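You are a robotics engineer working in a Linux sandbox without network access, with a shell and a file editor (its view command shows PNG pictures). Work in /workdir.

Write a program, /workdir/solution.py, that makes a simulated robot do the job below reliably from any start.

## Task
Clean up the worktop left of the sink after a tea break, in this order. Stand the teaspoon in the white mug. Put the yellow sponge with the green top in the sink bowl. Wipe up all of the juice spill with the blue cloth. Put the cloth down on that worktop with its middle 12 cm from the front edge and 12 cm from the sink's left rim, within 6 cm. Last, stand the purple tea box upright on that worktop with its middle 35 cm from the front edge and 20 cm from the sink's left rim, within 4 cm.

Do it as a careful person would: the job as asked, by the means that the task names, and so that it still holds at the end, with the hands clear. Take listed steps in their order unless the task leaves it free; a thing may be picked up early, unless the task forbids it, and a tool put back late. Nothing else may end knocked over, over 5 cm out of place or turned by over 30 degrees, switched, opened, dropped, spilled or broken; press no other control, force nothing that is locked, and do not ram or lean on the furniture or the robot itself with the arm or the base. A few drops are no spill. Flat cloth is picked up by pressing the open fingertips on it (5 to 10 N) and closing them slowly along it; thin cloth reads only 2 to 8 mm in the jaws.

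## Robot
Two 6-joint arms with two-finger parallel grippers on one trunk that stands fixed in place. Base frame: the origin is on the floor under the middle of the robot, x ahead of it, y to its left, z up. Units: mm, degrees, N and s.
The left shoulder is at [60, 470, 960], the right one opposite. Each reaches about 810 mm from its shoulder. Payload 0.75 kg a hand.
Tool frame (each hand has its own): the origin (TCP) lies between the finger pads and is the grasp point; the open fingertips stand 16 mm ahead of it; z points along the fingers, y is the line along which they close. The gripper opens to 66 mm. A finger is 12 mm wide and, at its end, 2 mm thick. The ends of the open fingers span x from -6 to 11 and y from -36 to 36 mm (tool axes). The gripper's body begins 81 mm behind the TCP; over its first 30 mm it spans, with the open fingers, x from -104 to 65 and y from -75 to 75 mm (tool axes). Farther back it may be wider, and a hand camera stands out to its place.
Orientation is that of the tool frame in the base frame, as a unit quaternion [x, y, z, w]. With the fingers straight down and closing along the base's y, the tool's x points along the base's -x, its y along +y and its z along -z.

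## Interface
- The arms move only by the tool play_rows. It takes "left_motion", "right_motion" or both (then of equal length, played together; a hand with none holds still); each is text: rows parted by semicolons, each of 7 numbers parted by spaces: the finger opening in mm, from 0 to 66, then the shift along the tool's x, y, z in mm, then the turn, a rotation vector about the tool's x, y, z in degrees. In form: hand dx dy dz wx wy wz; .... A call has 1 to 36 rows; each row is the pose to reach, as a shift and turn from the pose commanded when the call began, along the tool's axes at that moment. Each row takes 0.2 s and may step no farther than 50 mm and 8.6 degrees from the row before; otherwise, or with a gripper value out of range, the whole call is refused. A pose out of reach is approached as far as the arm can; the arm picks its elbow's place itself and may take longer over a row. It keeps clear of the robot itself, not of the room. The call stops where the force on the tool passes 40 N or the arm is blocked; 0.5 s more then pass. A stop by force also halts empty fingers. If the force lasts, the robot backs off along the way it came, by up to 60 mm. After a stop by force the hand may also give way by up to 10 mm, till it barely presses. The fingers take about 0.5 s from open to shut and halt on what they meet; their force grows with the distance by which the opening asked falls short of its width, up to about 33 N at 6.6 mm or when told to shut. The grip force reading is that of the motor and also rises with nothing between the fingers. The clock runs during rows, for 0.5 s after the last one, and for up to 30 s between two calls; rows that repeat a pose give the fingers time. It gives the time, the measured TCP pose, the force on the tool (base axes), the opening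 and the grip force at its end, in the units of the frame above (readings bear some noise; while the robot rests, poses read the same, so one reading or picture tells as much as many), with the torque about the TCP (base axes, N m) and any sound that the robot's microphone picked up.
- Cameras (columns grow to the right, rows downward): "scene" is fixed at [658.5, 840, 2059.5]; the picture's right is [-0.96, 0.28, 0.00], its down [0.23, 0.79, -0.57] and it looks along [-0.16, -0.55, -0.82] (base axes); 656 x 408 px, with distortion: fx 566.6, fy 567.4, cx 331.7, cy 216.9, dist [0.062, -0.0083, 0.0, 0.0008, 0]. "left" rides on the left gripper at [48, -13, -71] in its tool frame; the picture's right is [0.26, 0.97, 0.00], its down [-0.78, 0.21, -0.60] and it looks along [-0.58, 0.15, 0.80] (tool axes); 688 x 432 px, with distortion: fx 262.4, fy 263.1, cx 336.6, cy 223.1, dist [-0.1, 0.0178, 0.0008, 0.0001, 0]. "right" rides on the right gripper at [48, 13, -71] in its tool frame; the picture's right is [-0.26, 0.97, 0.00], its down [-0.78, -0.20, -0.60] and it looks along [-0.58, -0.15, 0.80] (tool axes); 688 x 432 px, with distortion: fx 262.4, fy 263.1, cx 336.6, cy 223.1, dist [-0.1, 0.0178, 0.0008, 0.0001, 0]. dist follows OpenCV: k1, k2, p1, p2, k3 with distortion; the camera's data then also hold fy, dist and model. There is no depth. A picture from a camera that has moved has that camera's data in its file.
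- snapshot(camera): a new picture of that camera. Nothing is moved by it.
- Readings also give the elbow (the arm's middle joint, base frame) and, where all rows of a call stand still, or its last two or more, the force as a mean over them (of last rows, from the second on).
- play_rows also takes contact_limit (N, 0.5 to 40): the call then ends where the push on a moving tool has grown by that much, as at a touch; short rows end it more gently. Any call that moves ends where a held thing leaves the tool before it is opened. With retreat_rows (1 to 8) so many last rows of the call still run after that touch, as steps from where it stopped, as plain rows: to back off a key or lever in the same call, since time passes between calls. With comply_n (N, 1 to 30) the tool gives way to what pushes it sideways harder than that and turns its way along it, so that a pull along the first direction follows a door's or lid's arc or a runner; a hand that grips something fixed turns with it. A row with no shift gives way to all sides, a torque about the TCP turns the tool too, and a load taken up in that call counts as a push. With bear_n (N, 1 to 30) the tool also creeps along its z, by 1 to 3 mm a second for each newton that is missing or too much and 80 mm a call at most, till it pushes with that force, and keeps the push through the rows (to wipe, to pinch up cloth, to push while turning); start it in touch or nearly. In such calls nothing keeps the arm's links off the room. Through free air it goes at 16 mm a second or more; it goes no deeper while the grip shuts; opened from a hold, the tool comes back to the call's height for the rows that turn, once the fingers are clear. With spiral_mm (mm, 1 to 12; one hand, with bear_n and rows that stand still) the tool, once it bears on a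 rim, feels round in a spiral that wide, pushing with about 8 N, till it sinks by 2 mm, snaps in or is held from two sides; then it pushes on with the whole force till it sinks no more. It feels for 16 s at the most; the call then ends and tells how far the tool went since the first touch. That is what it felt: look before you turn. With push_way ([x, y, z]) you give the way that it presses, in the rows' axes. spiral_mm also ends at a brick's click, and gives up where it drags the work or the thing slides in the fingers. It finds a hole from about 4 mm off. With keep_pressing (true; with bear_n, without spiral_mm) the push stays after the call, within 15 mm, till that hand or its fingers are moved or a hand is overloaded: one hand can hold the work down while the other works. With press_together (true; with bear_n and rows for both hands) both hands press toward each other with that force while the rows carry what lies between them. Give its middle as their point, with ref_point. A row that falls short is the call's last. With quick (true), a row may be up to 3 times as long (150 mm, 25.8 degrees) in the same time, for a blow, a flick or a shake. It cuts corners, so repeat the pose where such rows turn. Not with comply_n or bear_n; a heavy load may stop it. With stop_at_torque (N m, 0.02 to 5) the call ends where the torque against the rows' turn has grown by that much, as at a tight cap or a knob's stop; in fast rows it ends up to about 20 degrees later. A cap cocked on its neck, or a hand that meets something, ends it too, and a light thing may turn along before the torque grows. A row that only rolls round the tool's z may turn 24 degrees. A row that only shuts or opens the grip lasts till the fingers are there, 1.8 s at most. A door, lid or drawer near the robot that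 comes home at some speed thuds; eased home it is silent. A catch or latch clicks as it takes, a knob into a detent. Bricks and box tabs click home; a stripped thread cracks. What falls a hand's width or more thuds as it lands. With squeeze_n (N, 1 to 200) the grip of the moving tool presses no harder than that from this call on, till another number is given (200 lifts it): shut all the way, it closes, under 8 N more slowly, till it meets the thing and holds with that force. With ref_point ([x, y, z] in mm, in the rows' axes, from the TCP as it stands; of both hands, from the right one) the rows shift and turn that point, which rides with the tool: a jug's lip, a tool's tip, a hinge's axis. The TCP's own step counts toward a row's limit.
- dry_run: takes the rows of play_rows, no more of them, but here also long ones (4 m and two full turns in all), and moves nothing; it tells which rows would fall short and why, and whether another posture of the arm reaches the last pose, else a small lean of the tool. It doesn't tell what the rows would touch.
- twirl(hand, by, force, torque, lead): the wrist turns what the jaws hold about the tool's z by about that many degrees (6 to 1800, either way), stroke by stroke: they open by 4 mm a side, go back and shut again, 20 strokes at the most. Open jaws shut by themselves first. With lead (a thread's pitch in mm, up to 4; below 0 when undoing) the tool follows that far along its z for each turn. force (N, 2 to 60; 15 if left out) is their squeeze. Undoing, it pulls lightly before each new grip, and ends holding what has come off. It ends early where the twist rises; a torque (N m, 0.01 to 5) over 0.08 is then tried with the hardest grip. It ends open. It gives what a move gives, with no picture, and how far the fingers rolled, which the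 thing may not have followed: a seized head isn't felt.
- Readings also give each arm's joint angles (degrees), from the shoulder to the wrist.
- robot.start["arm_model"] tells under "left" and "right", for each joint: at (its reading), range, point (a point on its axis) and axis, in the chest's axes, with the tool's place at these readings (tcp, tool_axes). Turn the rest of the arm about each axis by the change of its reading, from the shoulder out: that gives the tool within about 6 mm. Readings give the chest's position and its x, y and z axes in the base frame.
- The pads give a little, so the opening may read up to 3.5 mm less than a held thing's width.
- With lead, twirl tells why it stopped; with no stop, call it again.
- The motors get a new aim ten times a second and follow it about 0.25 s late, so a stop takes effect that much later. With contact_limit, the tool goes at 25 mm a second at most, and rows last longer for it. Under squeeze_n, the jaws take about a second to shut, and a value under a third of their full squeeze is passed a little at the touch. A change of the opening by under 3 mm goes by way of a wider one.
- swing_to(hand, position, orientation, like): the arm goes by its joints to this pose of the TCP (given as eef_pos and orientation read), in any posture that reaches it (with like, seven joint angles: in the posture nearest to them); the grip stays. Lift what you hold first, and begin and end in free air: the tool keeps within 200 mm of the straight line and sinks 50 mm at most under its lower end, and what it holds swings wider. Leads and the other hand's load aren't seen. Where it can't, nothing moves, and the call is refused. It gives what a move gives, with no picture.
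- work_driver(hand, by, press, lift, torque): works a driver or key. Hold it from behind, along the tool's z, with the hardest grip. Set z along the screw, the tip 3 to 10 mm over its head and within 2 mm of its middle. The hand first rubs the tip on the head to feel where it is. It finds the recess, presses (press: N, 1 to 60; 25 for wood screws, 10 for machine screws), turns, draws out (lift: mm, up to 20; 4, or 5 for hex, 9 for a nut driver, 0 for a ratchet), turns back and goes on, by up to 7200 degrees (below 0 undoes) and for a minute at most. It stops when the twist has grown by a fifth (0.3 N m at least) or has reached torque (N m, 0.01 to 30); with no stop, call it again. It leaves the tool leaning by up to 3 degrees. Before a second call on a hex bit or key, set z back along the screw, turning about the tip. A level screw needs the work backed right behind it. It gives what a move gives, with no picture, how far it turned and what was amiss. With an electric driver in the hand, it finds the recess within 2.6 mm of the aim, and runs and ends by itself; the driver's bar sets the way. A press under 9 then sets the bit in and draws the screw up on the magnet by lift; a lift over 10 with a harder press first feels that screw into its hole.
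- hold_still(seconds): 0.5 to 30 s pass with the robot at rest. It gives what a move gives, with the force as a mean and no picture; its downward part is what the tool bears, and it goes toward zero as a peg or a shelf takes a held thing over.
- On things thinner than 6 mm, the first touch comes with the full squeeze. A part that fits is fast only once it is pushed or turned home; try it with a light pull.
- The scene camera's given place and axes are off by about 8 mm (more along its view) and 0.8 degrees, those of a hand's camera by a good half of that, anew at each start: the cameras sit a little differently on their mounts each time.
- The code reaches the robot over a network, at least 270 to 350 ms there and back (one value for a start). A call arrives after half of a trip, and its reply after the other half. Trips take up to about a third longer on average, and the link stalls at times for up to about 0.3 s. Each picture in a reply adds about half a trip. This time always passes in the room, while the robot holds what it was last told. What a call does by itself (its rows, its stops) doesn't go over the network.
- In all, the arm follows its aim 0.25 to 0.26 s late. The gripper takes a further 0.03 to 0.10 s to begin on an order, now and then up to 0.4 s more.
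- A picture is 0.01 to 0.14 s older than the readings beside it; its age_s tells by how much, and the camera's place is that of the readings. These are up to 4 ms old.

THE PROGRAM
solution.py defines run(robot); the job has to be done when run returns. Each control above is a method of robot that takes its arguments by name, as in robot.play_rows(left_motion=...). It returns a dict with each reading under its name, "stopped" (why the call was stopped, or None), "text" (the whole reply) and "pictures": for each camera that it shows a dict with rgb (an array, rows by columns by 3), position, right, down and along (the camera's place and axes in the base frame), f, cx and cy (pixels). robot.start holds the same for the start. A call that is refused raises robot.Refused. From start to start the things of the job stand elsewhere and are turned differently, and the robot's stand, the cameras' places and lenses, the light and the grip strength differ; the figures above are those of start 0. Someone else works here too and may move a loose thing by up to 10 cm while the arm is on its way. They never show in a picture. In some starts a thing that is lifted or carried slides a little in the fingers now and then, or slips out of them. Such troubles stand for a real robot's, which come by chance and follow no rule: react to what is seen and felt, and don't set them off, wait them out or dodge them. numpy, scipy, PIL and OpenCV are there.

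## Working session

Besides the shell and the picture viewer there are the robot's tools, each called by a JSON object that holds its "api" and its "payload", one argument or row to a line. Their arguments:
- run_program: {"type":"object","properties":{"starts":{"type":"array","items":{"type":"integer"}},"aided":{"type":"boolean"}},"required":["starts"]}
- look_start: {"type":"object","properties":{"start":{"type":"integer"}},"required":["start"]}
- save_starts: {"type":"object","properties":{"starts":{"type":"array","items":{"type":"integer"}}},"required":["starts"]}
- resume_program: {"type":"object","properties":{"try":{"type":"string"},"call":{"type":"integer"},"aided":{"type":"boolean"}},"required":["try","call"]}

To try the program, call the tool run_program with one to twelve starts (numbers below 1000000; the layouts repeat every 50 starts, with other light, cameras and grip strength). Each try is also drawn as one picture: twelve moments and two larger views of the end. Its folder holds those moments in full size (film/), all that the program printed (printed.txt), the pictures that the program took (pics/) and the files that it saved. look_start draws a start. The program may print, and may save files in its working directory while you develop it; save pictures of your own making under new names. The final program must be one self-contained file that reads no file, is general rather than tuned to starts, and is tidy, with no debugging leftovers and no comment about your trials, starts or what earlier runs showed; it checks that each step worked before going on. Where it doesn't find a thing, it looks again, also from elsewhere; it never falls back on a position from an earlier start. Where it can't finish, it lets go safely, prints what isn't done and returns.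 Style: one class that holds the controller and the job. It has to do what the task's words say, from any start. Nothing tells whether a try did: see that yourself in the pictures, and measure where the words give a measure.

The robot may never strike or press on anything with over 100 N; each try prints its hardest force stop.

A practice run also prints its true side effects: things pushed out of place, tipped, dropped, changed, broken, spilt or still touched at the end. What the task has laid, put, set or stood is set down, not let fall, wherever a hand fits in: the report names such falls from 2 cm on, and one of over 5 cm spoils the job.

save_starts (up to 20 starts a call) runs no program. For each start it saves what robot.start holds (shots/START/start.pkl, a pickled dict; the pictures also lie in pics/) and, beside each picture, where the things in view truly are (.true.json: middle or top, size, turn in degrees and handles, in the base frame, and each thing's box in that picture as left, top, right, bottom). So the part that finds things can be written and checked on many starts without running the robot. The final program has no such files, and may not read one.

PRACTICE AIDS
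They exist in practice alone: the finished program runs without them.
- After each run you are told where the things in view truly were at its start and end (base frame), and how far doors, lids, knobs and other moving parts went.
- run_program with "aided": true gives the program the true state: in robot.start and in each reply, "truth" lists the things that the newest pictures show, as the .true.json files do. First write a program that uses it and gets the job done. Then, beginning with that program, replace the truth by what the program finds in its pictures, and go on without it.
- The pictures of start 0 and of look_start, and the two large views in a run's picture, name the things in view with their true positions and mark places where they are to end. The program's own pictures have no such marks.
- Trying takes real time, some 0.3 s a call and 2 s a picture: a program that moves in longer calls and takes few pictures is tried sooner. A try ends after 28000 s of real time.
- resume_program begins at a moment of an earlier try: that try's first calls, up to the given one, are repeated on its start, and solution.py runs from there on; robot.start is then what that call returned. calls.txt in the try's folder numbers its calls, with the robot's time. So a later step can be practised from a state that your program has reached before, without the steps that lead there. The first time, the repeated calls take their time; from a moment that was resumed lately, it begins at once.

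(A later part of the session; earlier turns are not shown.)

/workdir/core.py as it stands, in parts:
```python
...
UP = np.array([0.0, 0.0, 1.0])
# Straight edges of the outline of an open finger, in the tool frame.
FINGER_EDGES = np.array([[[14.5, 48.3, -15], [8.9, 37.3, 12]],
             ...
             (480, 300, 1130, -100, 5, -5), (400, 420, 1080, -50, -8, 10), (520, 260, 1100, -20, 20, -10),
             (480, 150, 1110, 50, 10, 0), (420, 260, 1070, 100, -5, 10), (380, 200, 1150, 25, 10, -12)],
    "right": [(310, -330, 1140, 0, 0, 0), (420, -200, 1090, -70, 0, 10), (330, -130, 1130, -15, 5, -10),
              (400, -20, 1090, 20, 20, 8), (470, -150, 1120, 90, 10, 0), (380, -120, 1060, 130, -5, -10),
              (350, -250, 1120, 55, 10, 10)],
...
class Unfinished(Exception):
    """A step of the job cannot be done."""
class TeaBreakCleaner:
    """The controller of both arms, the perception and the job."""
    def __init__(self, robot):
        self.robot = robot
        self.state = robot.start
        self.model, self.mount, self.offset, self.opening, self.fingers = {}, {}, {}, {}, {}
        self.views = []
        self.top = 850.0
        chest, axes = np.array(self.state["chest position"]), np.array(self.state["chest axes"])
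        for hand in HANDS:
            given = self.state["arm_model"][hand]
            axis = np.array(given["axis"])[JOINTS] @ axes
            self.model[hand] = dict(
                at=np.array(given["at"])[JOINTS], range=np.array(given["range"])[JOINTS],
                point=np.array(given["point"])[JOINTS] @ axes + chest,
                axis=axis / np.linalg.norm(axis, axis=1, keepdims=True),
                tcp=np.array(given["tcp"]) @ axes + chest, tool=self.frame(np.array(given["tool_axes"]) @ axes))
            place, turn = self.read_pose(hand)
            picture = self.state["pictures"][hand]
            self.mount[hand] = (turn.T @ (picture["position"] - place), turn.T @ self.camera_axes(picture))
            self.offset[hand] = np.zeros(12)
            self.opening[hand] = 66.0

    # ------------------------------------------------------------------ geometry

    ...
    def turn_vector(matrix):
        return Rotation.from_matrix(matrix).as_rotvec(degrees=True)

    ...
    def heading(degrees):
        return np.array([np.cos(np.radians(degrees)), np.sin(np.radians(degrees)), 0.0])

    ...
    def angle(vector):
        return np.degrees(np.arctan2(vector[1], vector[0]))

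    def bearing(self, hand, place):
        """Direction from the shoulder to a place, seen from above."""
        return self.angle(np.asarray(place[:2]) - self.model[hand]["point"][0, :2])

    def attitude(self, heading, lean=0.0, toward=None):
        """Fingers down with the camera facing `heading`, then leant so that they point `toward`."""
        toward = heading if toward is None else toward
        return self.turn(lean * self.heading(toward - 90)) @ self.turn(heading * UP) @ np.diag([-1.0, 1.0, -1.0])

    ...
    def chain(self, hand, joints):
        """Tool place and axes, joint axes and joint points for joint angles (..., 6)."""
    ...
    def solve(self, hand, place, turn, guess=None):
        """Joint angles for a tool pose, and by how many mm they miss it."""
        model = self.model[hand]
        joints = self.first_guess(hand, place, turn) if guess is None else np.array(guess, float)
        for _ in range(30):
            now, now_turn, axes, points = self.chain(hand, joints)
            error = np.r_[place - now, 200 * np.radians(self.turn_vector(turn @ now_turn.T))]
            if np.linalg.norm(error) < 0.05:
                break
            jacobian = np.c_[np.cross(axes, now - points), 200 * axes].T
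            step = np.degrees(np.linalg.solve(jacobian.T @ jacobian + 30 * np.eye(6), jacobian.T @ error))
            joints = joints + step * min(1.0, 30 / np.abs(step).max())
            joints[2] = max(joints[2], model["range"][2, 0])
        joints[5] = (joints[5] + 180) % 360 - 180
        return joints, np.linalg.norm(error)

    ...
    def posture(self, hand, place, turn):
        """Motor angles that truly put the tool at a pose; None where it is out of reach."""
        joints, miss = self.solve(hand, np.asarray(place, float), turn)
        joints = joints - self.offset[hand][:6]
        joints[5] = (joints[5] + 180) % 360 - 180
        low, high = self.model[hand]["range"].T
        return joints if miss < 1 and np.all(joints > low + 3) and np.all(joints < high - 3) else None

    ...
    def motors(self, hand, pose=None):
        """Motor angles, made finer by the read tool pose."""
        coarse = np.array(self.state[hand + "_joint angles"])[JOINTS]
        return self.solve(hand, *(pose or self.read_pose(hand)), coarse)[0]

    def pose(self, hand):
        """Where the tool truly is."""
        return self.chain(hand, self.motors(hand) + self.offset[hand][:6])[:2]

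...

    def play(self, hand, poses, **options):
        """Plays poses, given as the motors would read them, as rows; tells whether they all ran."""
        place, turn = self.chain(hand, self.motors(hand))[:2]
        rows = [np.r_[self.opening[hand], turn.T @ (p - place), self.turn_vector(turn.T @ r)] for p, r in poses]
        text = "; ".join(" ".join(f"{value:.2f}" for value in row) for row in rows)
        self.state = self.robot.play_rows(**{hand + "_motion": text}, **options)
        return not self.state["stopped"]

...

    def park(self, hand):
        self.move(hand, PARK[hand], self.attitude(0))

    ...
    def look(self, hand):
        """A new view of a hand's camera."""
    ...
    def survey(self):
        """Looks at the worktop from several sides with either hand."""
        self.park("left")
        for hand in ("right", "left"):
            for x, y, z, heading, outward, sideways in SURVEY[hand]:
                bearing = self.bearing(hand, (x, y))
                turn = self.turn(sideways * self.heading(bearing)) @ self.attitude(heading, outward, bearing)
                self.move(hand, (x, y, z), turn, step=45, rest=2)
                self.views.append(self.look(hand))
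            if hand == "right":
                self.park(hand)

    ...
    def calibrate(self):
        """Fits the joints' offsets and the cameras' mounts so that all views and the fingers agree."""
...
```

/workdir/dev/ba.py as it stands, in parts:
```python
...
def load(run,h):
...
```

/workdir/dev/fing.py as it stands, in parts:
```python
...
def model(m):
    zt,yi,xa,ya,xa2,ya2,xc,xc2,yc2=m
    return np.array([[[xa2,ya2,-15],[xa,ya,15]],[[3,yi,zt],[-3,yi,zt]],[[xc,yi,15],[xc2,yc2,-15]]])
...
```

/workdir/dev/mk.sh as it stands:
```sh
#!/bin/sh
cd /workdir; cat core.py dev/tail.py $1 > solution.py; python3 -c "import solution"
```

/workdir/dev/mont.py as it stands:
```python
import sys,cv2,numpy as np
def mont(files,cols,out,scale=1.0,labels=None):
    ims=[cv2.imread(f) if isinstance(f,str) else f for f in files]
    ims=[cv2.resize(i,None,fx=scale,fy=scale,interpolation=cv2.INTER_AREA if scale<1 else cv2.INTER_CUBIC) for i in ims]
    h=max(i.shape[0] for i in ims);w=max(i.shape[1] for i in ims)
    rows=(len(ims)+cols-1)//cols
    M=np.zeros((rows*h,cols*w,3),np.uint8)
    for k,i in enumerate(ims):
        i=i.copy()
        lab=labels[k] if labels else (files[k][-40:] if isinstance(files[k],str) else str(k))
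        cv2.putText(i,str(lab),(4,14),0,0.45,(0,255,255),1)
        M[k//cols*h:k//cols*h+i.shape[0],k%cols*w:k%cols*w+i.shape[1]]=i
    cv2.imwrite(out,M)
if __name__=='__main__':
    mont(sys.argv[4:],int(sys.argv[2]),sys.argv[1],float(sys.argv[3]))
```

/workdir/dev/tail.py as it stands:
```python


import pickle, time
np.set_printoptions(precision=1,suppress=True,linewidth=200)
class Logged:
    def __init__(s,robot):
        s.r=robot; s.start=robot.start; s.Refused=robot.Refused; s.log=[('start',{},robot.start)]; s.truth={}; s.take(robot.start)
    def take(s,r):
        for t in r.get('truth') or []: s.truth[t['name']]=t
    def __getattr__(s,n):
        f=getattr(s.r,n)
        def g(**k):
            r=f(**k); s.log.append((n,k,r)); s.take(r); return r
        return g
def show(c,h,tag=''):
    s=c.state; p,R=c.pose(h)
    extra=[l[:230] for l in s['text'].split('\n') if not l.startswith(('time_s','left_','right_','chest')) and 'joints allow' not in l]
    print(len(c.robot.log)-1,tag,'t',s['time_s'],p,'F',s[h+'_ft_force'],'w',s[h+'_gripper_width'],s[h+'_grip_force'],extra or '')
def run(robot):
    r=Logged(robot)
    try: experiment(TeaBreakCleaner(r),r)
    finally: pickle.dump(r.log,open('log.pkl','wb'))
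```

{"api": "run_program", "payload": {
  "starts": [0,1],
  "aided": true
}}

```text
start 0: the program ran to its end; ended at 377 s after 178 calls; force stops 0; side effects: none; picture: runs/007_start0/film.png
truly, at the start (base frame, mm): teaspoon middle [510.0, 293.0, 857.0], turned -106.0 degrees; mug white top [532.0, 424.0, 857.0], turned 177.0 degrees; sponge middle [367.0, 27.0, 866.0]; sink bowl top [676.0, -267.0, 712.0], turned -90.0 degrees; blue cloth middle [394.0, -153.0, 856.0], its own corners [[345.0, -40.0, 851.0], [347.0, -58.0, 860.0], [361.0, -43.0, 857.0], [359.0, -48.0, 855.0]], 27% lying open; tea box middle [386.0, 227.0, 889.0], turned 94.0 degrees; mug middle [514.0, 425.0, 897.0], turned 177.0 degrees
truly, at the end (base frame, mm): teaspoon middle [510.0, 293.0, 857.0], turned -106.0 degrees; mug white top [532.0, 424.0, 857.0], turned 177.0 degrees; sponge middle [367.0, 27.0, 866.0]; sink bowl top [676.0, -267.0, 712.0], turned -90.0 degrees; blue cloth middle [394.0, -153.0, 856.0], its own corners [[345.0, -40.0, 851.0], [347.0, -58.0, 860.0], [361.0, -43.0, 857.0], [359.0, -48.0, 855.0]], 27% lying open; tea box middle [386.0, 227.0, 889.0], turned 94.0 degrees; mug middle [514.0, 425.0, 897.0], turned 177.0 degrees
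3 swing t 5.9 [ 331.6  328.8 1055.9] F [9.3, -4.9, 6.8] w 66.1 0.0 
38 swing t 79.1 [ 480.2  170.2 1018.8] F [3.4, -3.3, 7.6] w 66.1 0.0 
73 swing t 152.4 [631.1  70.7 984.6] F [12.7, -9.2, 5.4] w 66.1 0.0 
109 swing t 231.3 [ 401.4  -20.5 1003.8] F [9.4, 12.6, 5.2] w 65.9 0.1 
144 swing t 304.6 [ 348.8 -198.7  991.8] F [7.3, 7.9, 3.3] w 65.9 0.0

start 1: the program ran to its end; ended at 373 s after 178 calls; force stops 0; side effects: none; picture: runs/007_start1/film.png
truly, at the start (base frame, mm): teaspoon middle [491.0, 179.0, 857.0], turned -6.0 degrees; mug white top [588.0, 416.0, 857.0], turned -108.0 degrees; sponge middle [389.0, 38.0, 866.0]; sink bowl top [626.0, -267.0, 712.0], turned -90.0 degrees; blue cloth middle [344.0, -153.0, 856.0], its own corners [[295.0, -40.0, 851.0], [297.0, -58.0, 860.0], [311.0, -43.0, 857.0], [309.0, -48.0, 855.0]], 27% lying open; left worktop top [638.0, 580.0, 850.0], turned -90.0 degrees; tea box middle [321.0, 216.0, 889.0], turned 89.0 degrees; mug middle [583.0, 399.0, 897.0], turned -108.0 degrees
truly, at the end (base frame, mm): teaspoon middle [491.0, 179.0, 857.0], turned -6.0 degrees; mug white top [588.0, 416.0, 857.0], turned -108.0 degrees; sponge middle [389.0, 38.0, 866.0]; sink bowl top [626.0, -267.0, 712.0], turned -90.0 degrees; blue cloth middle [344.0, -153.0, 856.0], its own corners [[295.0, -40.0, 851.0], [297.0, -58.0, 860.0], [311.0, -43.0, 857.0], [309.0, -48.0, 855.0]], 27% lying open; left worktop top [638.0, 580.0, 850.0], turned -90.0 degrees; tea box middle [321.0, 216.0, 889.0], turned 89.0 degrees; mug middle [583.0, 399.0, 897.0], turned -108.0 degrees
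3 swing t 5.5 [ 330.8  328.2 1054.3] F [8.4, -5.0, 5.0] w 66.1 0.1 
38 swing t 77.8 [ 479.8  171.2 1019.1] F [1.6, -1.2, 5.9] w 66.1 0.2 
73 swing t 150.6 [628.8  69.5 989.6] F [6.3, -4.9, 5.6] w 66.1 0.1 
109 swing t 228.8 [ 400.6  -20.4 1014.7] F [3.7, 5.2, 6.8] w 66.1 0.1 
144 swing t 301.4 [ 349.6 -198.7  993.7] F [5.3, 7.3, 5.1] w 66.1 0.1
```

```bash
cd /workdir; cat > dev/fr.py <<'E'
import pickle,numpy as np,sys
sys.path.insert(0,'.')
from core import *
np.set_printoptions(precision=2,suppress=True,linewidth=200)
for run in('007_start0','007_start1'):
    class R: start=pickle.load(open(f'runs/{run}/log.pkl','rb'))[0][2]
    c=TeaBreakCleaner(R); D=pickle.load(open(f'runs/{run}/D.pkl','rb'))
    for b in range(5):
        d=D[b*26:b*26+26];h=d[0][0]
        q=np.array([x[1] for x in d]);qa=np.array([x[2] for x in d]);qb=np.array([x[4] for x in d]);tau=[]
        for x in d:
            p,_,A,P=c.chain(h,x[2]); tau.append(np.cross(A,(p-P)/1000)@x[3][:3]+A@x[3][3:])
        tau=np.array(tau);e=(q-qa)[1:];mv=qa[1:]-qb[:-1]
        up=np.array([np.median(e[mv[:,j]>.3,j]) for j in range(6)]);dn=np.array([np.median(e[mv[:,j]<-.3,j]) for j in range(6)])
        sd=np.array([np.std(e[mv[:,j]>.3,j]) for j in range(6)])
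        K=np.array([np.polyfit((q-qa)[:,j],tau[:,j],1) for j in range(6)]); rs=np.array([np.std(np.polyval(K[j],(q-qa)[:,j])-tau[:,j])/abs(K[j,0]) for j in range(6)])
        print(h[0],'band',(up-dn)/2,'bias',(up+dn)/2,'sd',sd,'\n    K',K[:,0],'t0',K[:,1],'res',rs,'creep',np.abs(qb-qa)[::4].mean(0))
E
python3 dev/fr.py
```

```text
l band [0.12 0.8  0.42 0.14 0.26 0.15] bias [-0.07 -0.82 -0.33  0.05 -0.07 -0.04] sd [0.12 0.12 0.24 0.08 0.12 0.19] 
    K [-1.11 -1.12 -6.8  -0.55 -2.83 -0.09] t0 [-0.04 -0.69 -2.03 -0.02 -0.49 -0.01] res [0.21 1.18 0.23 0.33 0.54 0.31] creep [0.06 0.09 0.17 0.07 0.07 0.09]
l band [0.13 1.04 0.44 0.17 0.21 0.29] bias [ 0.01 -1.26 -0.4   0.1  -0.02 -0.08] sd [0.07 0.16 0.18 0.18 0.23 0.17] 
    K [-2.21 -1.27 -7.13 -0.49 -2.59 -0.09] t0 [ 0.06 -0.91 -2.56  0.01  0.08  0.01] res [0.14 1.93 0.42 0.31 1.01 0.42] creep [0.04 0.11 0.17 0.07 0.1  0.12]
l band [0.15 1.29 0.26 0.2  0.31 0.26] bias [ 0.   -1.77 -0.36  0.02 -0.18  0.03] sd [0.05 0.2  0.48 0.18 0.42 0.24] 
    K [-1.59 -1.78 -3.18 -0.09 -3.34 -0.05] t0 [ 0.09 -2.3  -0.66 -0.01 -0.57 -0.01] res [0.22 1.45 1.19 1.18 0.75 1.49] creep [0.04 0.08 0.11 0.08 0.14 0.09]
r band [0.14 1.11 0.19 0.08 0.34 0.18] bias [ 0.04 -1.4  -0.2  -0.1  -0.02  0.06] sd [0.07 0.28 0.29 0.17 0.15 0.21] 
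    K [-1.22 -0.61 -2.95 -0.62 -3.16 -0.08] t0 [-0.   -0.27 -0.44 -0.01  0.34 -0.  ] res [0.38 3.29 1.14 0.24 0.75 0.39] creep [0.04 0.08 0.1  0.06 0.11 0.06]
r band [0.16 1.08 0.38 0.14 0.22 0.23] bias [ 0.01 -1.07 -0.37 -0.   -0.02 -0.  ] sd [0.08 0.1  0.11 0.1  0.15 0.08] 
    K [-1.25 -0.82 -7.59 -0.39 -2.63 -0.07] t0 [ 0.06 -0.45 -3.13  0.03 -0.43 -0.  ] res [0.24 1.55 0.24 0.47 0.82 0.44] creep [0.05 0.05 0.18 0.06 0.06 0.06]
l band [0.11 0.89 0.39 0.13 0.25 0.2 ] bias [ 0.01 -0.82 -0.38 -0.02 -0.03 -0.03] sd [0.09 0.22 0.13 0.11 0.06 0.17] 
    K [-1.07 -1.14 -5.82 -0.29 -1.82 -0.1 ] t0 [ 0.06 -0.64 -2.05 -0.01 -0.35 -0.01] res [0.18 0.87 0.24 0.76 0.81 0.26] creep [0.05 0.05 0.13 0.05 0.07 0.05]
l band [0.07 1.23 0.25 0.14 0.11 0.19] bias [-0.   -1.38 -0.49  0.02 -0.   -0.  ] sd [0.09 0.15 0.22 0.17 0.21 0.19] 
    K [-0.91 -1.02 -7.39 -0.29 -2.74 -0.1 ] t0 [-0.09 -0.76 -3.09 -0.03 -0.07  0.  ] res [0.39 1.83 0.37 0.46 0.84 0.44] creep [0.04 0.1  0.15 0.08 0.09 0.08]
l band [0.13 1.3  0.35 0.16 0.22 0.14] bias [-0.   -1.86 -0.41 -0.01 -0.16  0.04] sd [0.08 0.14 0.25 0.23 0.26 0.29] 
    K [-3.18 -1.63 -5.23 -0.04 -2.64  0.04] t0 [ 0.2  -1.82 -1.89  0.02 -0.24 -0.01] res [0.1  1.28 0.56 2.61 0.87 1.72] creep [0.03 0.07 0.21 0.12 0.16 0.09]
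r band [0.18 1.16 0.32 0.13 0.19 0.18] bias [ 0.02 -1.39 -0.5  -0.07 -0.07  0.06] sd [0.07 0.04 0.23 0.13 0.2  0.18] 
    K [-1.99 -1.   -9.05 -0.41 -3.45 -0.09] t0 [-0.07 -0.46 -2.99  0.02  0.47  0.  ] res [0.2  2.33 0.27 0.33 0.73 0.31] creep [0.02 0.06 0.1  0.05 0.07 0.04]
r band [0.2  1.03 0.47 0.14 0.14 0.19] bias [-0.01 -1.06 -0.46  0.07  0.01 -0.03] sd [0.06 0.08 0.18 0.08 0.15 0.19] 
    K [-1.73 -0.75 -7.68 -0.66 -3.94 -0.09] t0 [-0.02 -0.33 -3.11  0.07 -0.3   0.01] res [0.13 2.02 0.2  0.29 0.56 0.34] creep [0.06 0.06 0.15 0.04 0.09 0.06]
```

```bash
cd /workdir
python3 - <<'E'
s=open('core.py').read()
a=s.index('    def play(self'); b=s.index('    def park(self')
s=s[:a]+'''    def command(self, hand, joints, way):
        """The tool pose to ask for, so that joints which turn `way` come to rest at these angles."""
        reach = np.linalg.norm((self.chain(hand, joints)[0] - self.model[hand]["point"][0])[:2])
        friction, sag = FRICTION.copy(), SAG.copy()
        friction[1] += SHOULDER_FRICTION_PER_MM * reach
        sag[1] += SHOULDER_SAG_PER_MM * reach
        return joints + way * friction - sag

    def play(self, hand, path, rest=0, **options):
        """Runs the motors through a list of angles, a row each; tells whether it was not stopped."""
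        anchor, way = self.aim[hand], self.way[hand]
        stages = [(anchor, way)]
        for joints in path:
            moved = np.abs(joints - anchor) > 0.06
            new_way, anchor = np.where(moved, np.sign(joints - anchor), way), np.where(moved, joints, anchor)
            if np.any(new_way[1:3] != way[1:3]):
                stages.append((stages[-1][0], new_way))
            way = new_way
            stages.append((joints, way))
        stages += stages[-1:] * rest
        while len(stages) > 1:
            places, turns = self.chain(hand, np.array([self.command(hand, *stage) for stage in stages[:37]]))[:2]
            rows = np.c_[(places - places[0]) @ turns[0], self.turn_vector(turns[0].T @ turns)][1:]
            rows = rows[np.cumsum(np.linalg.norm(rows[:, 3:], axis=1) > 160) == 0]
            text = "; ".join(" ".join(f"{value:.2f}" for value in (self.opening[hand], *row)) for row in rows)
            self.state = self.robot.play_rows(**{hand + "_motion": text}, **options)
            stages = stages[len(rows):]
            self.aim[hand], self.way[hand] = stages[0]
            if self.state["stopped"]:
                self.aim[hand], self.way[hand] = self.motors(hand), np.zeros(6)
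                return False
        return True

    def move(self, hand, place, turn=None, step=35.0, pressing=False, **options):
        """Takes the tool along a straight line, `step` mm a row; tells whether it was not stopped.

        A pressing tool goes on from where it was sent, a free one from where it has got to.
        """
        if not pressing:
            self.aim[hand] = self.motors(hand)
        turn = self.attitudes[hand] if turn is None else turn
        start, goal = self.aim[hand], self.posture(hand, place, turn)
        if goal is None:
            raise Unfinished(f"the {hand} hand cannot reach {np.round(place)}")
        self.attitudes[hand] = turn
        offset = self.offset[hand][:6]
        places, turns = self.chain(hand, np.linspace(start, goal, 11) + offset)[:2]
        swing = 10 * np.linalg.norm(self.turn_vector(turns[1:] @ turns[:-1].transpose(0, 2, 1)), axis=1).max()
        count = int(max(np.linalg.norm(places[-1] - places[0]) / step, swing / 7.0)) + 1
        path = []
        for joints, place in zip(np.linspace(start, goal, count + 1) + offset,
                                 np.linspace(places[0], places[-1], count + 1)):
            path.append(self.shifted(hand, joints, place) - offset)
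        return self.play(hand, path[1:], **options)

    def shifted(self, hand, joints, place):
        """A posture near the given one with the tool at `place` and its slope kept."""
        ways = np.array([[1, 0, 0, 0, 0, 0], [0, 1, 0, 0, -1, 0], [0, 0, 1, 0, -1, 0]], float)
        for _ in range(4):
            now, _, axes, points = self.chain(hand, joints)
            jacobian = (ways @ np.cross(axes, now - points)).T
            step = np.linalg.solve(jacobian.T @ jacobian + 300 * np.eye(3), jacobian.T @ (place - now))
            joints = joints + np.degrees(step) @ ways
        return joints

    def settle(self, hand, place, turn=None, within=1.0, step=35.0, **options):
        """Moves, then corrects what the soft joints have left; tells whether it was not stopped."""
        for _ in range(5):
            if not self.move(hand, place, turn, step, rest=1, **options):
                return False
            if np.linalg.norm((self.pose(hand)[0] - place) * [1, 1, 0.6]) < within:
                break
        return True

    def grip(self, hand, opening, rows=1, **options):
        """Sets the opening of the fingers with the arm at rest; gives the opening reached."""
        self.opening[hand] = opening
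        self.play(hand, [], rest=rows, **options)
        return self.state[hand + "_gripper_width"]

'''+s[b:]
s=s.replace('''            self.opening[hand] = 66.0
''','''            self.opening[hand] = 66.0
            self.aim[hand], self.way[hand], self.attitudes[hand] = self.motors(hand), np.zeros(6), turn
''').replace('''        self.views = []
''','''        self.aim, self.way, self.attitudes = {}, {}, {}
        self.views = []
''').replace('''# Straight edges''','''# Degrees by which the joints trail their command: against their motion, and under the arm's weight.
FRICTION = np.array([0.11, 0.45, 0.34, 0.12, 0.18, 0.17])
SAG = np.array([0.0, 0.05, 0.4, 0.0, 0.0, 0.0])
SHOULDER_FRICTION_PER_MM, SHOULDER_SAG_PER_MM = 0.00102, 0.00247
STRAIGHT_ELBOW = 12.0
# Straight edges''').replace('''max(joints[2], model["range"][2, 0])''','''max(joints[2], STRAIGHT_ELBOW + 2)''').replace('''        return joints if miss < 1 and np.all(joints > low + 3) and np.all(joints < high - 3) else None''','''        inside = np.all(joints > low + 3) and np.all(joints < high - 3) and joints[2] > STRAIGHT_ELBOW + 10
        return joints if miss < 1 and inside else None''').replace('(480, 150, 1110, 50, 10, 0)','(470, 160, 1105, 50, 12, 0)').replace('(470, -150, 1120, 90, 10, 0)','(460, -160, 1115, 90, 12, 0)').replace('step=45, rest=2','step=40, rest=2')
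open('core.py','w').write(s)
E
cat > dev/e3.py <<'E'
def experiment(c,r):
    c.survey(); c.calibrate(); print(c.offset); T=r.truth
    # box: try to straddle
    h='left'; b=T['tea box']; yaw=(b['yaw']+90+40)%180-90-40; R=c.attitude(yaw); g=np.array(b['centre']); g[2]=928+16
    c.move(h,g+[0,0,100],R); c.settle(h,g+[0,0,15],R); show(c,h,'above %s'%g); c.look(h)
    for z in(5,-3,-10,-17,-24,-31):
        c.move(h,g+[0,0,z],R,step=4,rest=1); show(c,h,'z%d'%z)
        if c.pose(h)[0][2]>g[2]+z+4: break
    c.look(h); r.snapshot(camera='scene')
    c.grip(h,0,5,squeeze_n=12); show(c,h,'grip'); c.look(h)
    c.move(h,g+[0,0,20],R,step=10); show(c,h,'lift'); c.look(h); r.snapshot(camera='scene'); print(T['tea box'])
    c.move(h,g+[0,0,z],R,step=5); show(c,h,'down'); c.grip(h,66,squeeze_n=200); c.move(h,g+[0,0,120],R,step=10); c.look(h); print(T['tea box'])
    # sponge
    s=T['sponge']; C=np.array(s['corners']); e=[C[1]-C[0],C[2]-C[1]]; e=max(e,key=lambda v:np.linalg.norm(v[:2])); yaw=(c.angle(e)+90+40)%180-90-40
    R=c.attitude(yaw); g=np.array(s['centre']); g[2]=882+16
    c.move(h,g+[0,0,120],R); c.settle(h,g+[0,0,15],R); show(c,h,'above %s'%g); c.look(h)
    for z in(5,-3,-10,-17,-24):
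        c.move(h,g+[0,0,z],R,step=4,rest=1); show(c,h,'z%d'%z)
        if c.pose(h)[0][2]>g[2]+z+4: break
    c.look(h); r.snapshot(camera='scene')
    c.grip(h,0,5,squeeze_n=8); show(c,h,'grip'); c.look(h)
    c.move(h,g+[0,0,40],R,step=10); show(c,h,'lift'); c.look(h); r.snapshot(camera='scene'); print(T['sponge'])
E
dev/mk.sh dev/e3.py; cat > dev/snaps.py <<'E'
import pickle,sys,numpy as np; sys.path.insert(0,'dev')
from mont import mont
L=pickle.load(open(f'runs/{sys.argv[1]}/log.pkl','rb'))
a,b=int(sys.argv[2]),int(sys.argv[3]); cols=int(sys.argv[4]) if len(sys.argv)>4 else 4; cam=sys.argv[5] if len(sys.argv)>5 else ''
S=[(i,list(r['pictures'].values())[0]['rgb'][...,::-1]) for i,(n,k,r) in enumerate(L) if n=='snapshot' and a<=i<=b and k['camera'].startswith(cam)]
mont([(255*(s/255.)**.7).astype(np.uint8) for i,s in S],cols,'v/a.jpg',min(1,1700/cols/688),[i for i,s in S])
E
```

```text
(no output)
```

{"api": "run_program", "payload": {
  "starts": [2],
  "aided": true
}}

```text
start 2: the program ran to its end; ended at 118 s after 66 calls; force stops 2, the hardest at 40 N; side effects: none; picture: runs/008_start2/film.png
truly, at the start (base frame, mm): teaspoon middle [544.0, 225.0, 857.0], turned 60.0 degrees; mug white top [685.0, 361.0, 857.0], turned 76.0 degrees; sponge middle [421.0, 62.0, 866.0]; sink bowl top [675.0, -267.0, 712.0], turned -90.0 degrees; blue cloth middle [394.0, -153.0, 856.0], its own corners [[345.0, -40.0, 851.0], [347.0, -58.0, 860.0], [361.0, -43.0, 857.0], [359.0, -48.0, 855.0]], 27% lying open; left worktop top [688.0, 580.0, 850.0], turned -90.0 degrees; tea box middle [423.0, 228.0, 889.0], turned 95.0 degrees; mug middle [689.0, 378.0, 897.0], turned 76.0 degrees
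truly, at the end (base frame, mm): teaspoon middle [544.0, 225.0, 857.0], turned 60.0 degrees; mug white top [685.0, 361.0, 857.0], turned 76.0 degrees; sponge middle [420.0, 63.0, 866.0]; sink bowl top [675.0, -267.0, 712.0], turned -90.0 degrees; blue cloth middle [394.0, -153.0, 856.0], its own corners [[345.0, -40.0, 851.0], [347.0, -58.0, 860.0], [361.0, -43.0, 857.0], [359.0, -48.0, 855.0]], 27% lying open; left worktop top [688.0, 580.0, 850.0], turned -90.0 degrees; tea box middle [429.0, 59.0, 921.0], turned 60.0 degrees; mug middle [689.0, 378.0, 897.0], turned 76.0 degrees
calibrated: 780 of 1713 features agree
{'left': array([-0.6,  0.1, -0.4,  2.2,  2.3, -4.9, -1.4,  4.6,  5.2,  0.2, -0.4, -0.4]), 'right': array([-0.1, -0.2,  0.3,  0. ,  2.2, -1.7, -1. ,  0.7,  0.7, -0.4, -0.4, -0.1])}
40 above [423. 228. 944.] t 75.3 [421.8 227.4 958.1] F [-2.1, 2.3, 0.5] w 66.0 0.1 
42 z5 t 77.3 [423.2 227.6 951.5] F [2.1, -1.1, 7.1] w 66.0 0.0 
43 z-3 t 78.9 [423.6 228.1 943.3] F [6.9, -4.7, 17.5] w 66.0 0.0 
44 z-10 t 80.5 [423.6 228.2 943.1] F [4.0, -2.5, 25.9] w 66.0 0.0 
47 grip t 86.6 [422.9 228.6 927.6] F [0.4, 0.0, 3.1] w 0.0 10.8 
49 lift t 89.0 [422.6 228.4 964.2] F [-1.5, 0.2, -9.5] w 0.0 10.5 
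{'name': 'tea box', 'centre': [429.0, 227.0, 889.0], 'size': [140.0, 66.0, 78.0], 'yaw': 95.0, 'tilt': 0, 'foot_top_z': [850.0, 928.0]}
52 down t 92.3 [423.7 227.3 937.6] F [2.4, -0.9, 6.5] w 0.0 10.6 
{'name': 'tea box', 'centre': [427.0, 230.0, 1015.0], 'size': [140.0, 66.0, 78.0], 'yaw': 95.0, 'tilt': 2, 'foot_top_z': [974.0, 1055.0]}
57 above [421.  62. 898.] t 106.4 [424.9  58.7 961.2] F [-8.6, 10.1, 4.0] w 43.4 0.0 ['stops so far: 1, the hardest at 40 N', 'stopped in row 7 (left hand): the force on the tool passed its limit at 40 N (the readings are from after the stop); the commanded pose is now the measured one']
59 z5 t 109.9 [425.3  58.8 960.3] F [-7.4, 8.1, 4.3] w 42.7 0.1 ['stops so far: 2, the hardest at 40 N', 'stopped in row 12 (left hand): the force on the tool passed its limit at 40 N (the readings are from after the stop); the commanded pose is now the measured one']
62 grip t 114.9 [425.5  57.9 959.5] F [-16.3, 18.1, -6.0] w 0.0 21.3 ['stops so far: 2, the hardest at 40 N']
64 lift t 116.9 [421.6  63.4 930.1] F [-19.0, 22.4, -4.5] w 0.0 22.3 ['stops so far: 2, the hardest at 40 N']
{'name': 'sponge', 'centre': [420.0, 63.0, 866.0], 'corners': [[469.0, 87.0, 879.0], [417.0, 117.0, 853.0], [372.0, 39.0, 853.0], [424.0, 9.0, 867.0]], 'top_z': 882.0}
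```

```bash
cd /workdir; python3 dev/snaps.py 008_start2 36 999
```

```text
(no output)
```

View /workdir/v/a.jpg

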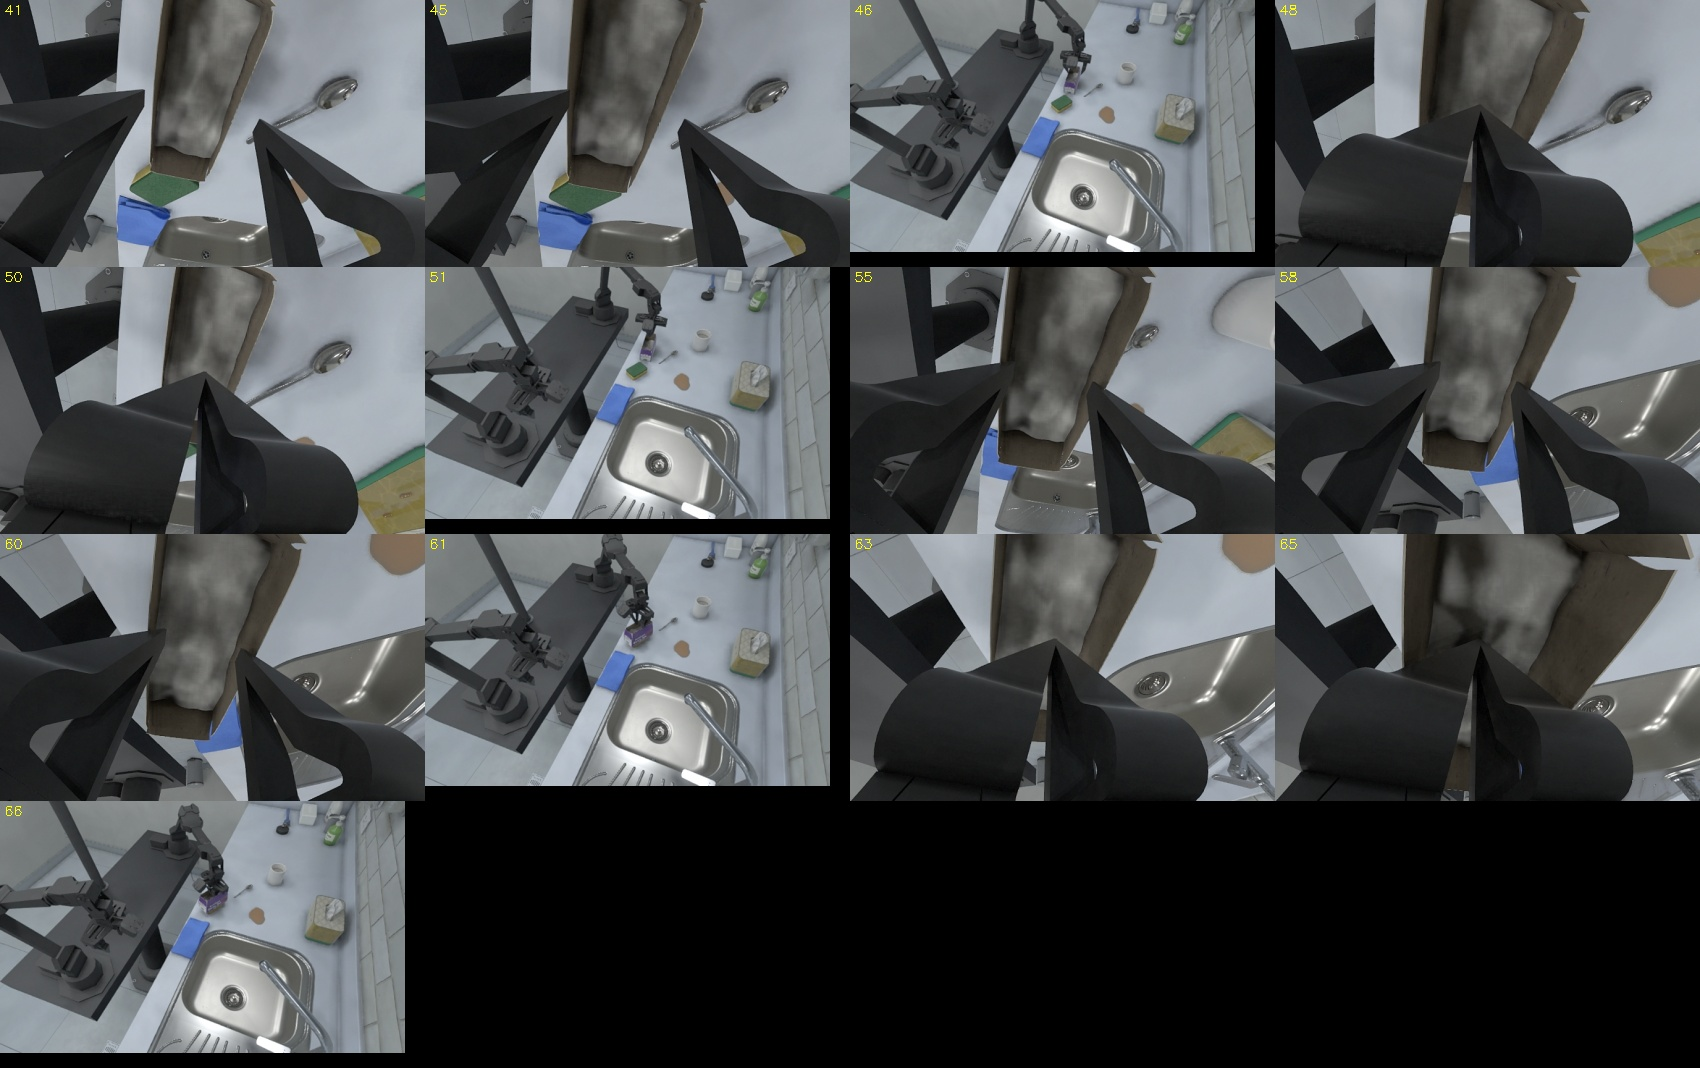

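```bash
cd /workdir; cat > dev/e3.py <<'E'
def experiment(c,r):
    c.survey(); c.calibrate(); T=r.truth; h='left'
    s=T['sponge']; C=np.array(s['corners']); e=[C[1]-C[0],C[2]-C[1]]; e=max(e,key=lambda v:np.linalg.norm(v[:2])); yaw=(c.angle(e)+90+40)%180-90-40
    R=c.attitude(yaw); g=np.array(s['centre']); g[2]=882+16
    c.move(h,g+[0,0,120],R); c.settle(h,g+[0,0,12],R); show(c,h,'above %s'%g); c.look(h)
    for z in(5,-3,-10,-17,-24):
        c.move(h,g+[0,0,z],R,step=4,rest=1); show(c,h,'z%d'%z)
        if c.pose(h)[0][2]>g[2]+z+5: break
    c.look(h)
    c.grip(h,0,5,squeeze_n=8); show(c,h,'grip'); c.look(h)
    c.move(h,g+[0,0,40],R,step=10); show(c,h,'lift'); c.look(h); print(T['sponge'])
    c.move(h,g+[0,0,z],R,step=10); c.grip(h,66,squeeze_n=200); c.move(h,g+[0,0,120],R,step=10); c.look(h); print(T['sponge'])
    b=T['tea box']; yaw=(b['yaw']+90+40)%180-90-40; R=c.attitude(yaw,35); g=np.array(b['centre'])+7.5*c.heading(b['yaw']+90); g[2]=928+18
    c.move(h,g+[0,0,100],R); c.look(h); c.settle(h,g+[0,0,15],R); show(c,h,'above %s'%g); c.look(h)
    for z in(5,-3,-10,-17,-24,-31,-38):
        c.move(h,g+[0,0,z],R,step=4,rest=1); show(c,h,'z%d'%z); c.look(h) if z<-20 else 0;  print(T['tea box']['centre'])
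        if c.pose(h)[0][2]>g[2]+z+5: break
    c.grip(h,0,5,squeeze_n=12); show(c,h,'grip'); c.look(h)
    c.move(h,g+[0,0,20],R,step=10); show(c,h,'lift'); c.look(h); r.snapshot(camera='scene'); print(T['tea box'])
    c.move(h,g+[0,0,z],R,step=5); show(c,h,'down'); c.grip(h,66,squeeze_n=200); c.move(h,g+[0,0,120],R,step=10); c.look(h); print(T['tea box'])
E
dev/mk.sh dev/e3.py
```

```text
(no output)
```

{"api": "run_program", "payload": {
  "starts": [2],
  "aided": true
}}

```text
start 2: the program ran to its end; ended at 130 s after 76 calls; force stops 0; side effects: none; picture: runs/009_start2/film.png
truly, at the start (base frame, mm): teaspoon middle [544.0, 225.0, 857.0], turned 60.0 degrees; mug white top [685.0, 361.0, 857.0], turned 76.0 degrees; sponge middle [421.0, 62.0, 866.0]; sink bowl top [675.0, -267.0, 712.0], turned -90.0 degrees; blue cloth middle [394.0, -153.0, 856.0], its own corners [[345.0, -40.0, 851.0], [347.0, -58.0, 860.0], [361.0, -43.0, 857.0], [359.0, -48.0, 855.0]], 27% lying open; left worktop top [688.0, 580.0, 850.0], turned -90.0 degrees; tea box middle [423.0, 228.0, 889.0], turned 95.0 degrees; mug middle [689.0, 378.0, 897.0], turned 76.0 degrees
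truly, at the end (base frame, mm): teaspoon middle [544.0, 225.0, 857.0], turned 60.0 degrees; mug white top [685.0, 361.0, 857.0], turned 76.0 degrees; sponge middle [421.0, 59.0, 866.0]; sink bowl top [675.0, -267.0, 712.0], turned -90.0 degrees; blue cloth middle [394.0, -153.0, 856.0], its own corners [[345.0, -40.0, 851.0], [347.0, -58.0, 860.0], [361.0, -43.0, 857.0], [359.0, -48.0, 855.0]], 27% lying open; left worktop top [688.0, 580.0, 850.0], turned -90.0 degrees; tea box middle [423.0, 224.0, 889.0], turned 94.0 degrees; mug middle [689.0, 378.0, 897.0], turned 76.0 degrees
calibrated: 759 of 1699 features agree
37 above [421.  62. 898.] t 72.4 [420.4  62.3 910. ] F [2.7, -2.9, -6.0] w 66.0 0.1 
39 z5 t 74.4 [421.3  61.8 904.4] F [-5.5, 7.2, 0.3] w 66.0 0.0 
40 z-3 t 76.0 [422.4  59.7 899.2] F [5.0, -3.8, 6.4] w 66.0 0.0 
41 z-10 t 77.6 [420.2  61.4 889.5] F [4.8, -6.9, 7.2] w 66.0 0.1 
42 z-17 t 79.2 [420.8  62.4 883.8] F [2.7, -4.0, 9.0] w 66.0 0.1 
43 z-24 t 80.8 [421.7  60.7 877.4] F [2.4, -3.9, 12.9] w 66.0 0.1 
45 grip t 85.0 [420.8  60.5 875.9] F [1.5, -4.0, 13.9] w 43.7 4.8 
47 lift t 87.9 [422.  64. 929.] F [-3.8, 4.1, -8.5] w 30.7 2.9 
{'name': 'sponge', 'centre': [421.0, 70.0, 903.0], 'corners': [[472.0, 86.0, 914.0], [418.0, 123.0, 910.0], [370.0, 51.0, 891.0], [424.0, 15.0, 899.0]], 'top_z': 937.0}
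{'name': 'sponge', 'centre': [421.0, 59.0, 866.0], 'corners': [[474.0, 72.0, 853.0], [429.0, 112.0, 853.0], [369.0, 46.0, 879.0], [413.0, 6.0, 853.0]], 'top_z': 882.0}
56 above [415.5 227.3 946. ] t 103.4 [415.3 226.9 959.9] F [-0.6, 0.9, 4.0] w 65.6 0.1 
58 z5 t 105.5 [415.3 226.7 951. ] F [1.3, 1.2, 5.1] w 65.6 0.1 
[423.0, 228.0, 889.0]
59 z-3 t 107.0 [415.1 227.1 944. ] F [3.1, -0.1, 6.5] w 65.6 0.1 
[423.0, 228.0, 889.0]
60 z-10 t 108.6 [415.9 227.5 934.8] F [1.8, -1.8, 6.8] w 65.6 0.1 
[423.0, 228.0, 889.0]
61 z-17 t 110.0 [415.3 227.8 929.5] F [3.2, -1.0, 7.7] w 65.6 0.1 
[423.0, 228.0, 889.0]
62 z-24 t 111.4 [415.6 226.9 921.7] F [2.2, -0.9, 6.3] w 65.6 0.1 
[423.0, 228.0, 889.0]
64 z-31 t 113.3 [416.6 227.2 918.9] F [3.6, 2.5, 13.0] w 65.9 1.0 
[423.0, 228.0, 889.0]
66 z-38 t 115.3 [417.4 227.1 918. ] F [4.0, 5.3, 25.5] w 66.0 1.2 
[424.0, 227.0, 888.0]
68 grip t 118.4 [418.2 226.  918.3] F [-8.6, 4.9, 18.6] w 60.9 10.4 
70 lift t 120.8 [411.7 228.9 947.9] F [-2.0, 0.6, -11.7] w 60.1 10.2 
{'name': 'tea box', 'centre': [418.0, 230.0, 918.0], 'size': [140.0, 66.0, 78.0], 'yaw': 93.0, 'tilt': 2, 'foot_top_z': [876.0, 959.0]}
73 down t 124.5 [416.5 224.1 919.5] F [0.0, 1.5, 15.8] w 60.1 10.2 
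{'name': 'tea box', 'centre': [423.0, 224.0, 889.0], 'size': [140.0, 66.0, 78.0], 'yaw': 94.0, 'tilt': 0, 'foot_top_z': [850.0, 928.0]}
```

```bash
cd /workdir; python3 dev/snaps.py 009_start2 36 999
```

```text
(no output)
```

View /workdir/v/a.jpg

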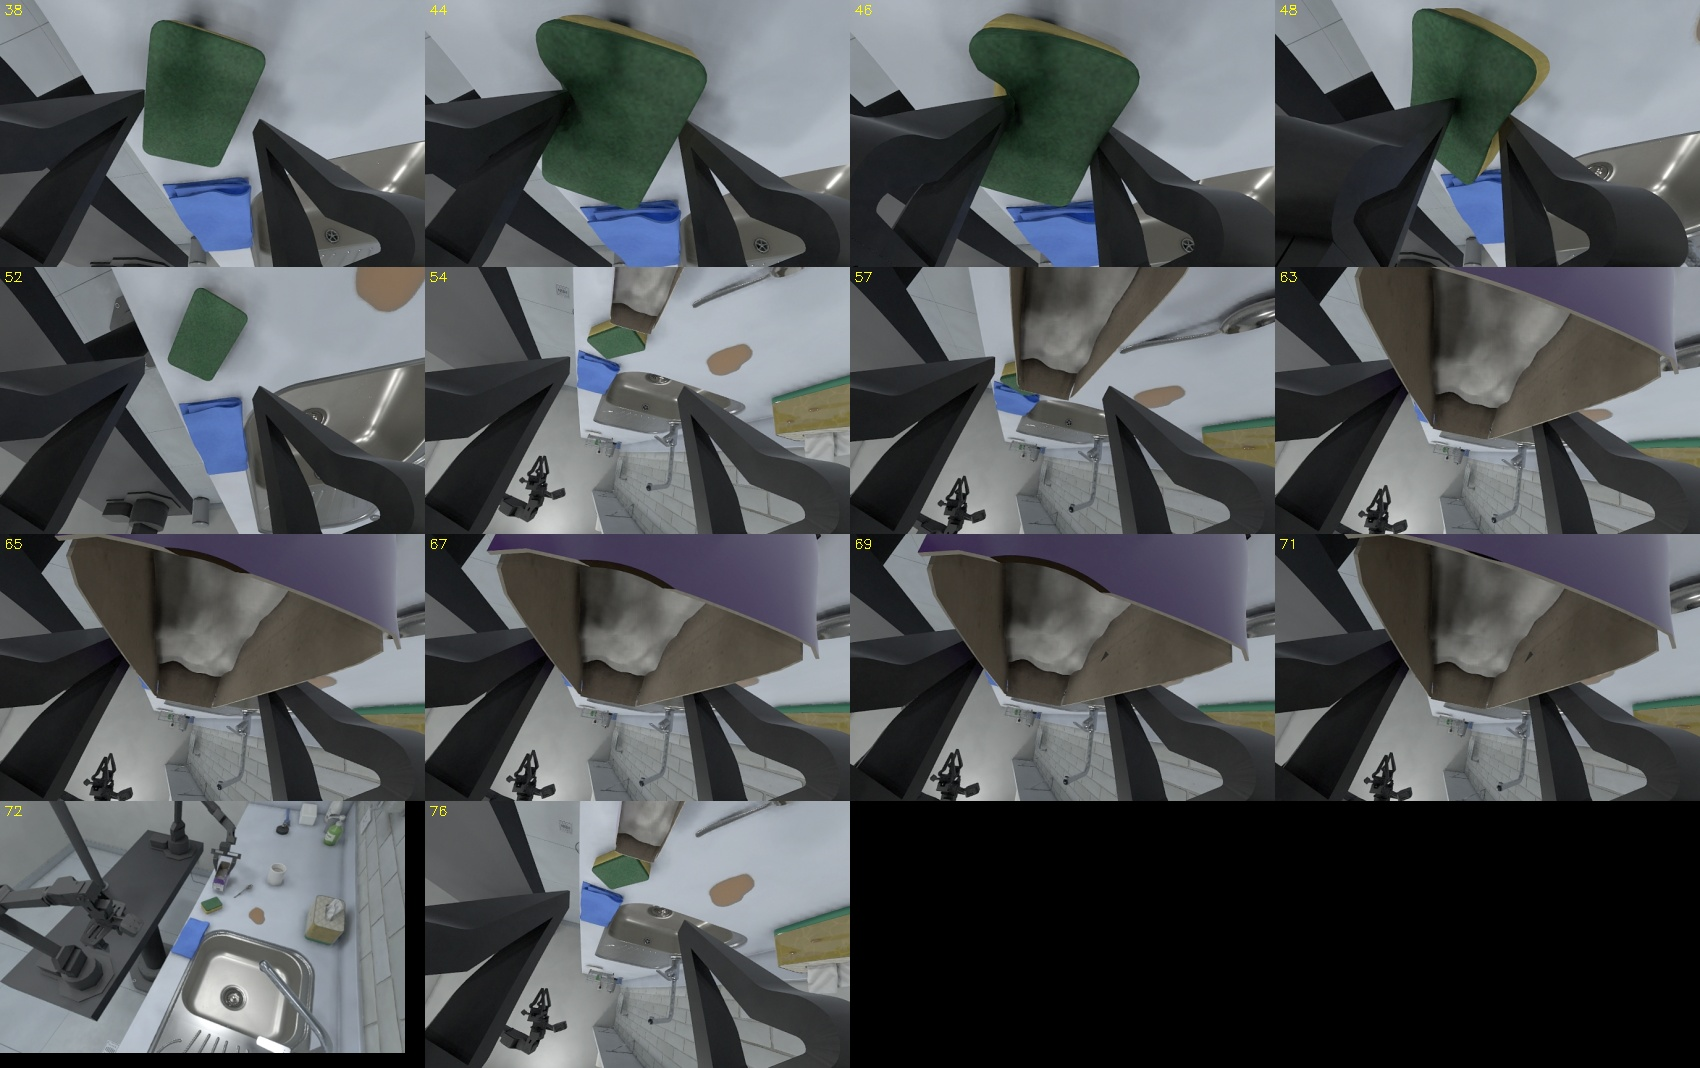

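```bash
cd /workdir
cat > dev/e4.py <<'E'
def experiment(c,r):
    c.survey(); c.calibrate(); T=r.truth; h='left'
    s=T['teaspoon']; d=c.heading(s['yaw']); R=c.attitude(s['yaw']+180); g=np.array(s['centre'])-45*d; g[2]=867
    c.move(h,g+[0,0,130],R); c.look(h); c.opening[h]=32; c.settle(h,g+[0,0,25],R); show(c,h,'above %s'%g); c.look(h)
    c.move(h,g+[0,0,-3],R,step=6,rest=1); show(c,h,'down'); c.look(h)
    c.grip(h,0,2); show(c,h,'grip'); c.look(h)
    c.move(h,g+[0,0,130],R,step=20); show(c,h,'lift'); c.look(h); print(T['teaspoon'])
    m=np.array(T['mug white']['top']); b=c.bearing(h,m); R=c.attitude(b,72)
    tip=np.array([115,0,10.]); goal=m-12*c.heading(b)+[0,0,3]-R@tip
    c.move(h,goal+[0,0,125],R,step=25); show(c,h,'over'); print(c.state['left_joint angles']); c.settle(h,goal+[0,0,105],R,within=2); c.look(h); r.snapshot(camera='scene'); print(T['teaspoon'])
    c.move(h,goal,R,step=12,rest=1); show(c,h,'in %s'%goal); c.look(h); r.snapshot(camera='scene'); print(T['teaspoon'])
    c.grip(h,30,2); c.move(h,goal-40*R[:,2]+[0,0,10],R,step=15); c.grip(h,66); c.look(h); c.move(h,goal-40*R[:,2]+[0,0,100],R); print(T['teaspoon'])
    k=np.array(T['blue cloth']['centre']); fx,ry=k[0]-54,k[1]+103
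    R=c.attitude(c.bearing(h,k)-5,45); g=np.r_[k[:2],858]-R@[8,0,16]
    c.move(h,g+[0,60,130],R); show(c,h,'to cloth'); c.look(h); c.settle(h,g+[0,0,30],R,within=2)
    for z in(5,-3,-11,-17): c.move(h,g+[0,0,z],R,step=5,rest=1,pressing=True); show(c,h,'z %s'%(g+[0,0,z]))
    c.look(h)
    for w in(55,44,33,22,11,0): c.grip(h,w); show(c,h,'grip')
    c.look(h); r.snapshot(camera='scene')
    c.move(h,g+[0,0,50],R,step=15); show(c,h,'lift'); c.look(h); r.snapshot(camera='scene'); print(T['blue cloth'])
    sp=np.array([fx+305,ry+130,855]); R=c.attitude(c.bearing(h,sp),47); g=sp-R@[8,0,16]
    c.move(h,g+[-50,-60,50],R,step=20); r.snapshot(camera='scene')
    c.move(h,g+[-50,-60,-8],R,step=10); show(c,h,'down'); r.snapshot(camera='scene')
    c.move(h,g+[50,70,-8],R,step=12,pressing=True); show(c,h,'wipe'); r.snapshot(camera='scene')
    c.move(h,g+[-60,90,150],R,step=20); show(c,h,'up'); r.snapshot(camera='scene'); c.look(h); print(T['blue cloth'])
    print(T.keys())
E
dev/mk.sh dev/e4.py
```

```text
(no output)
```

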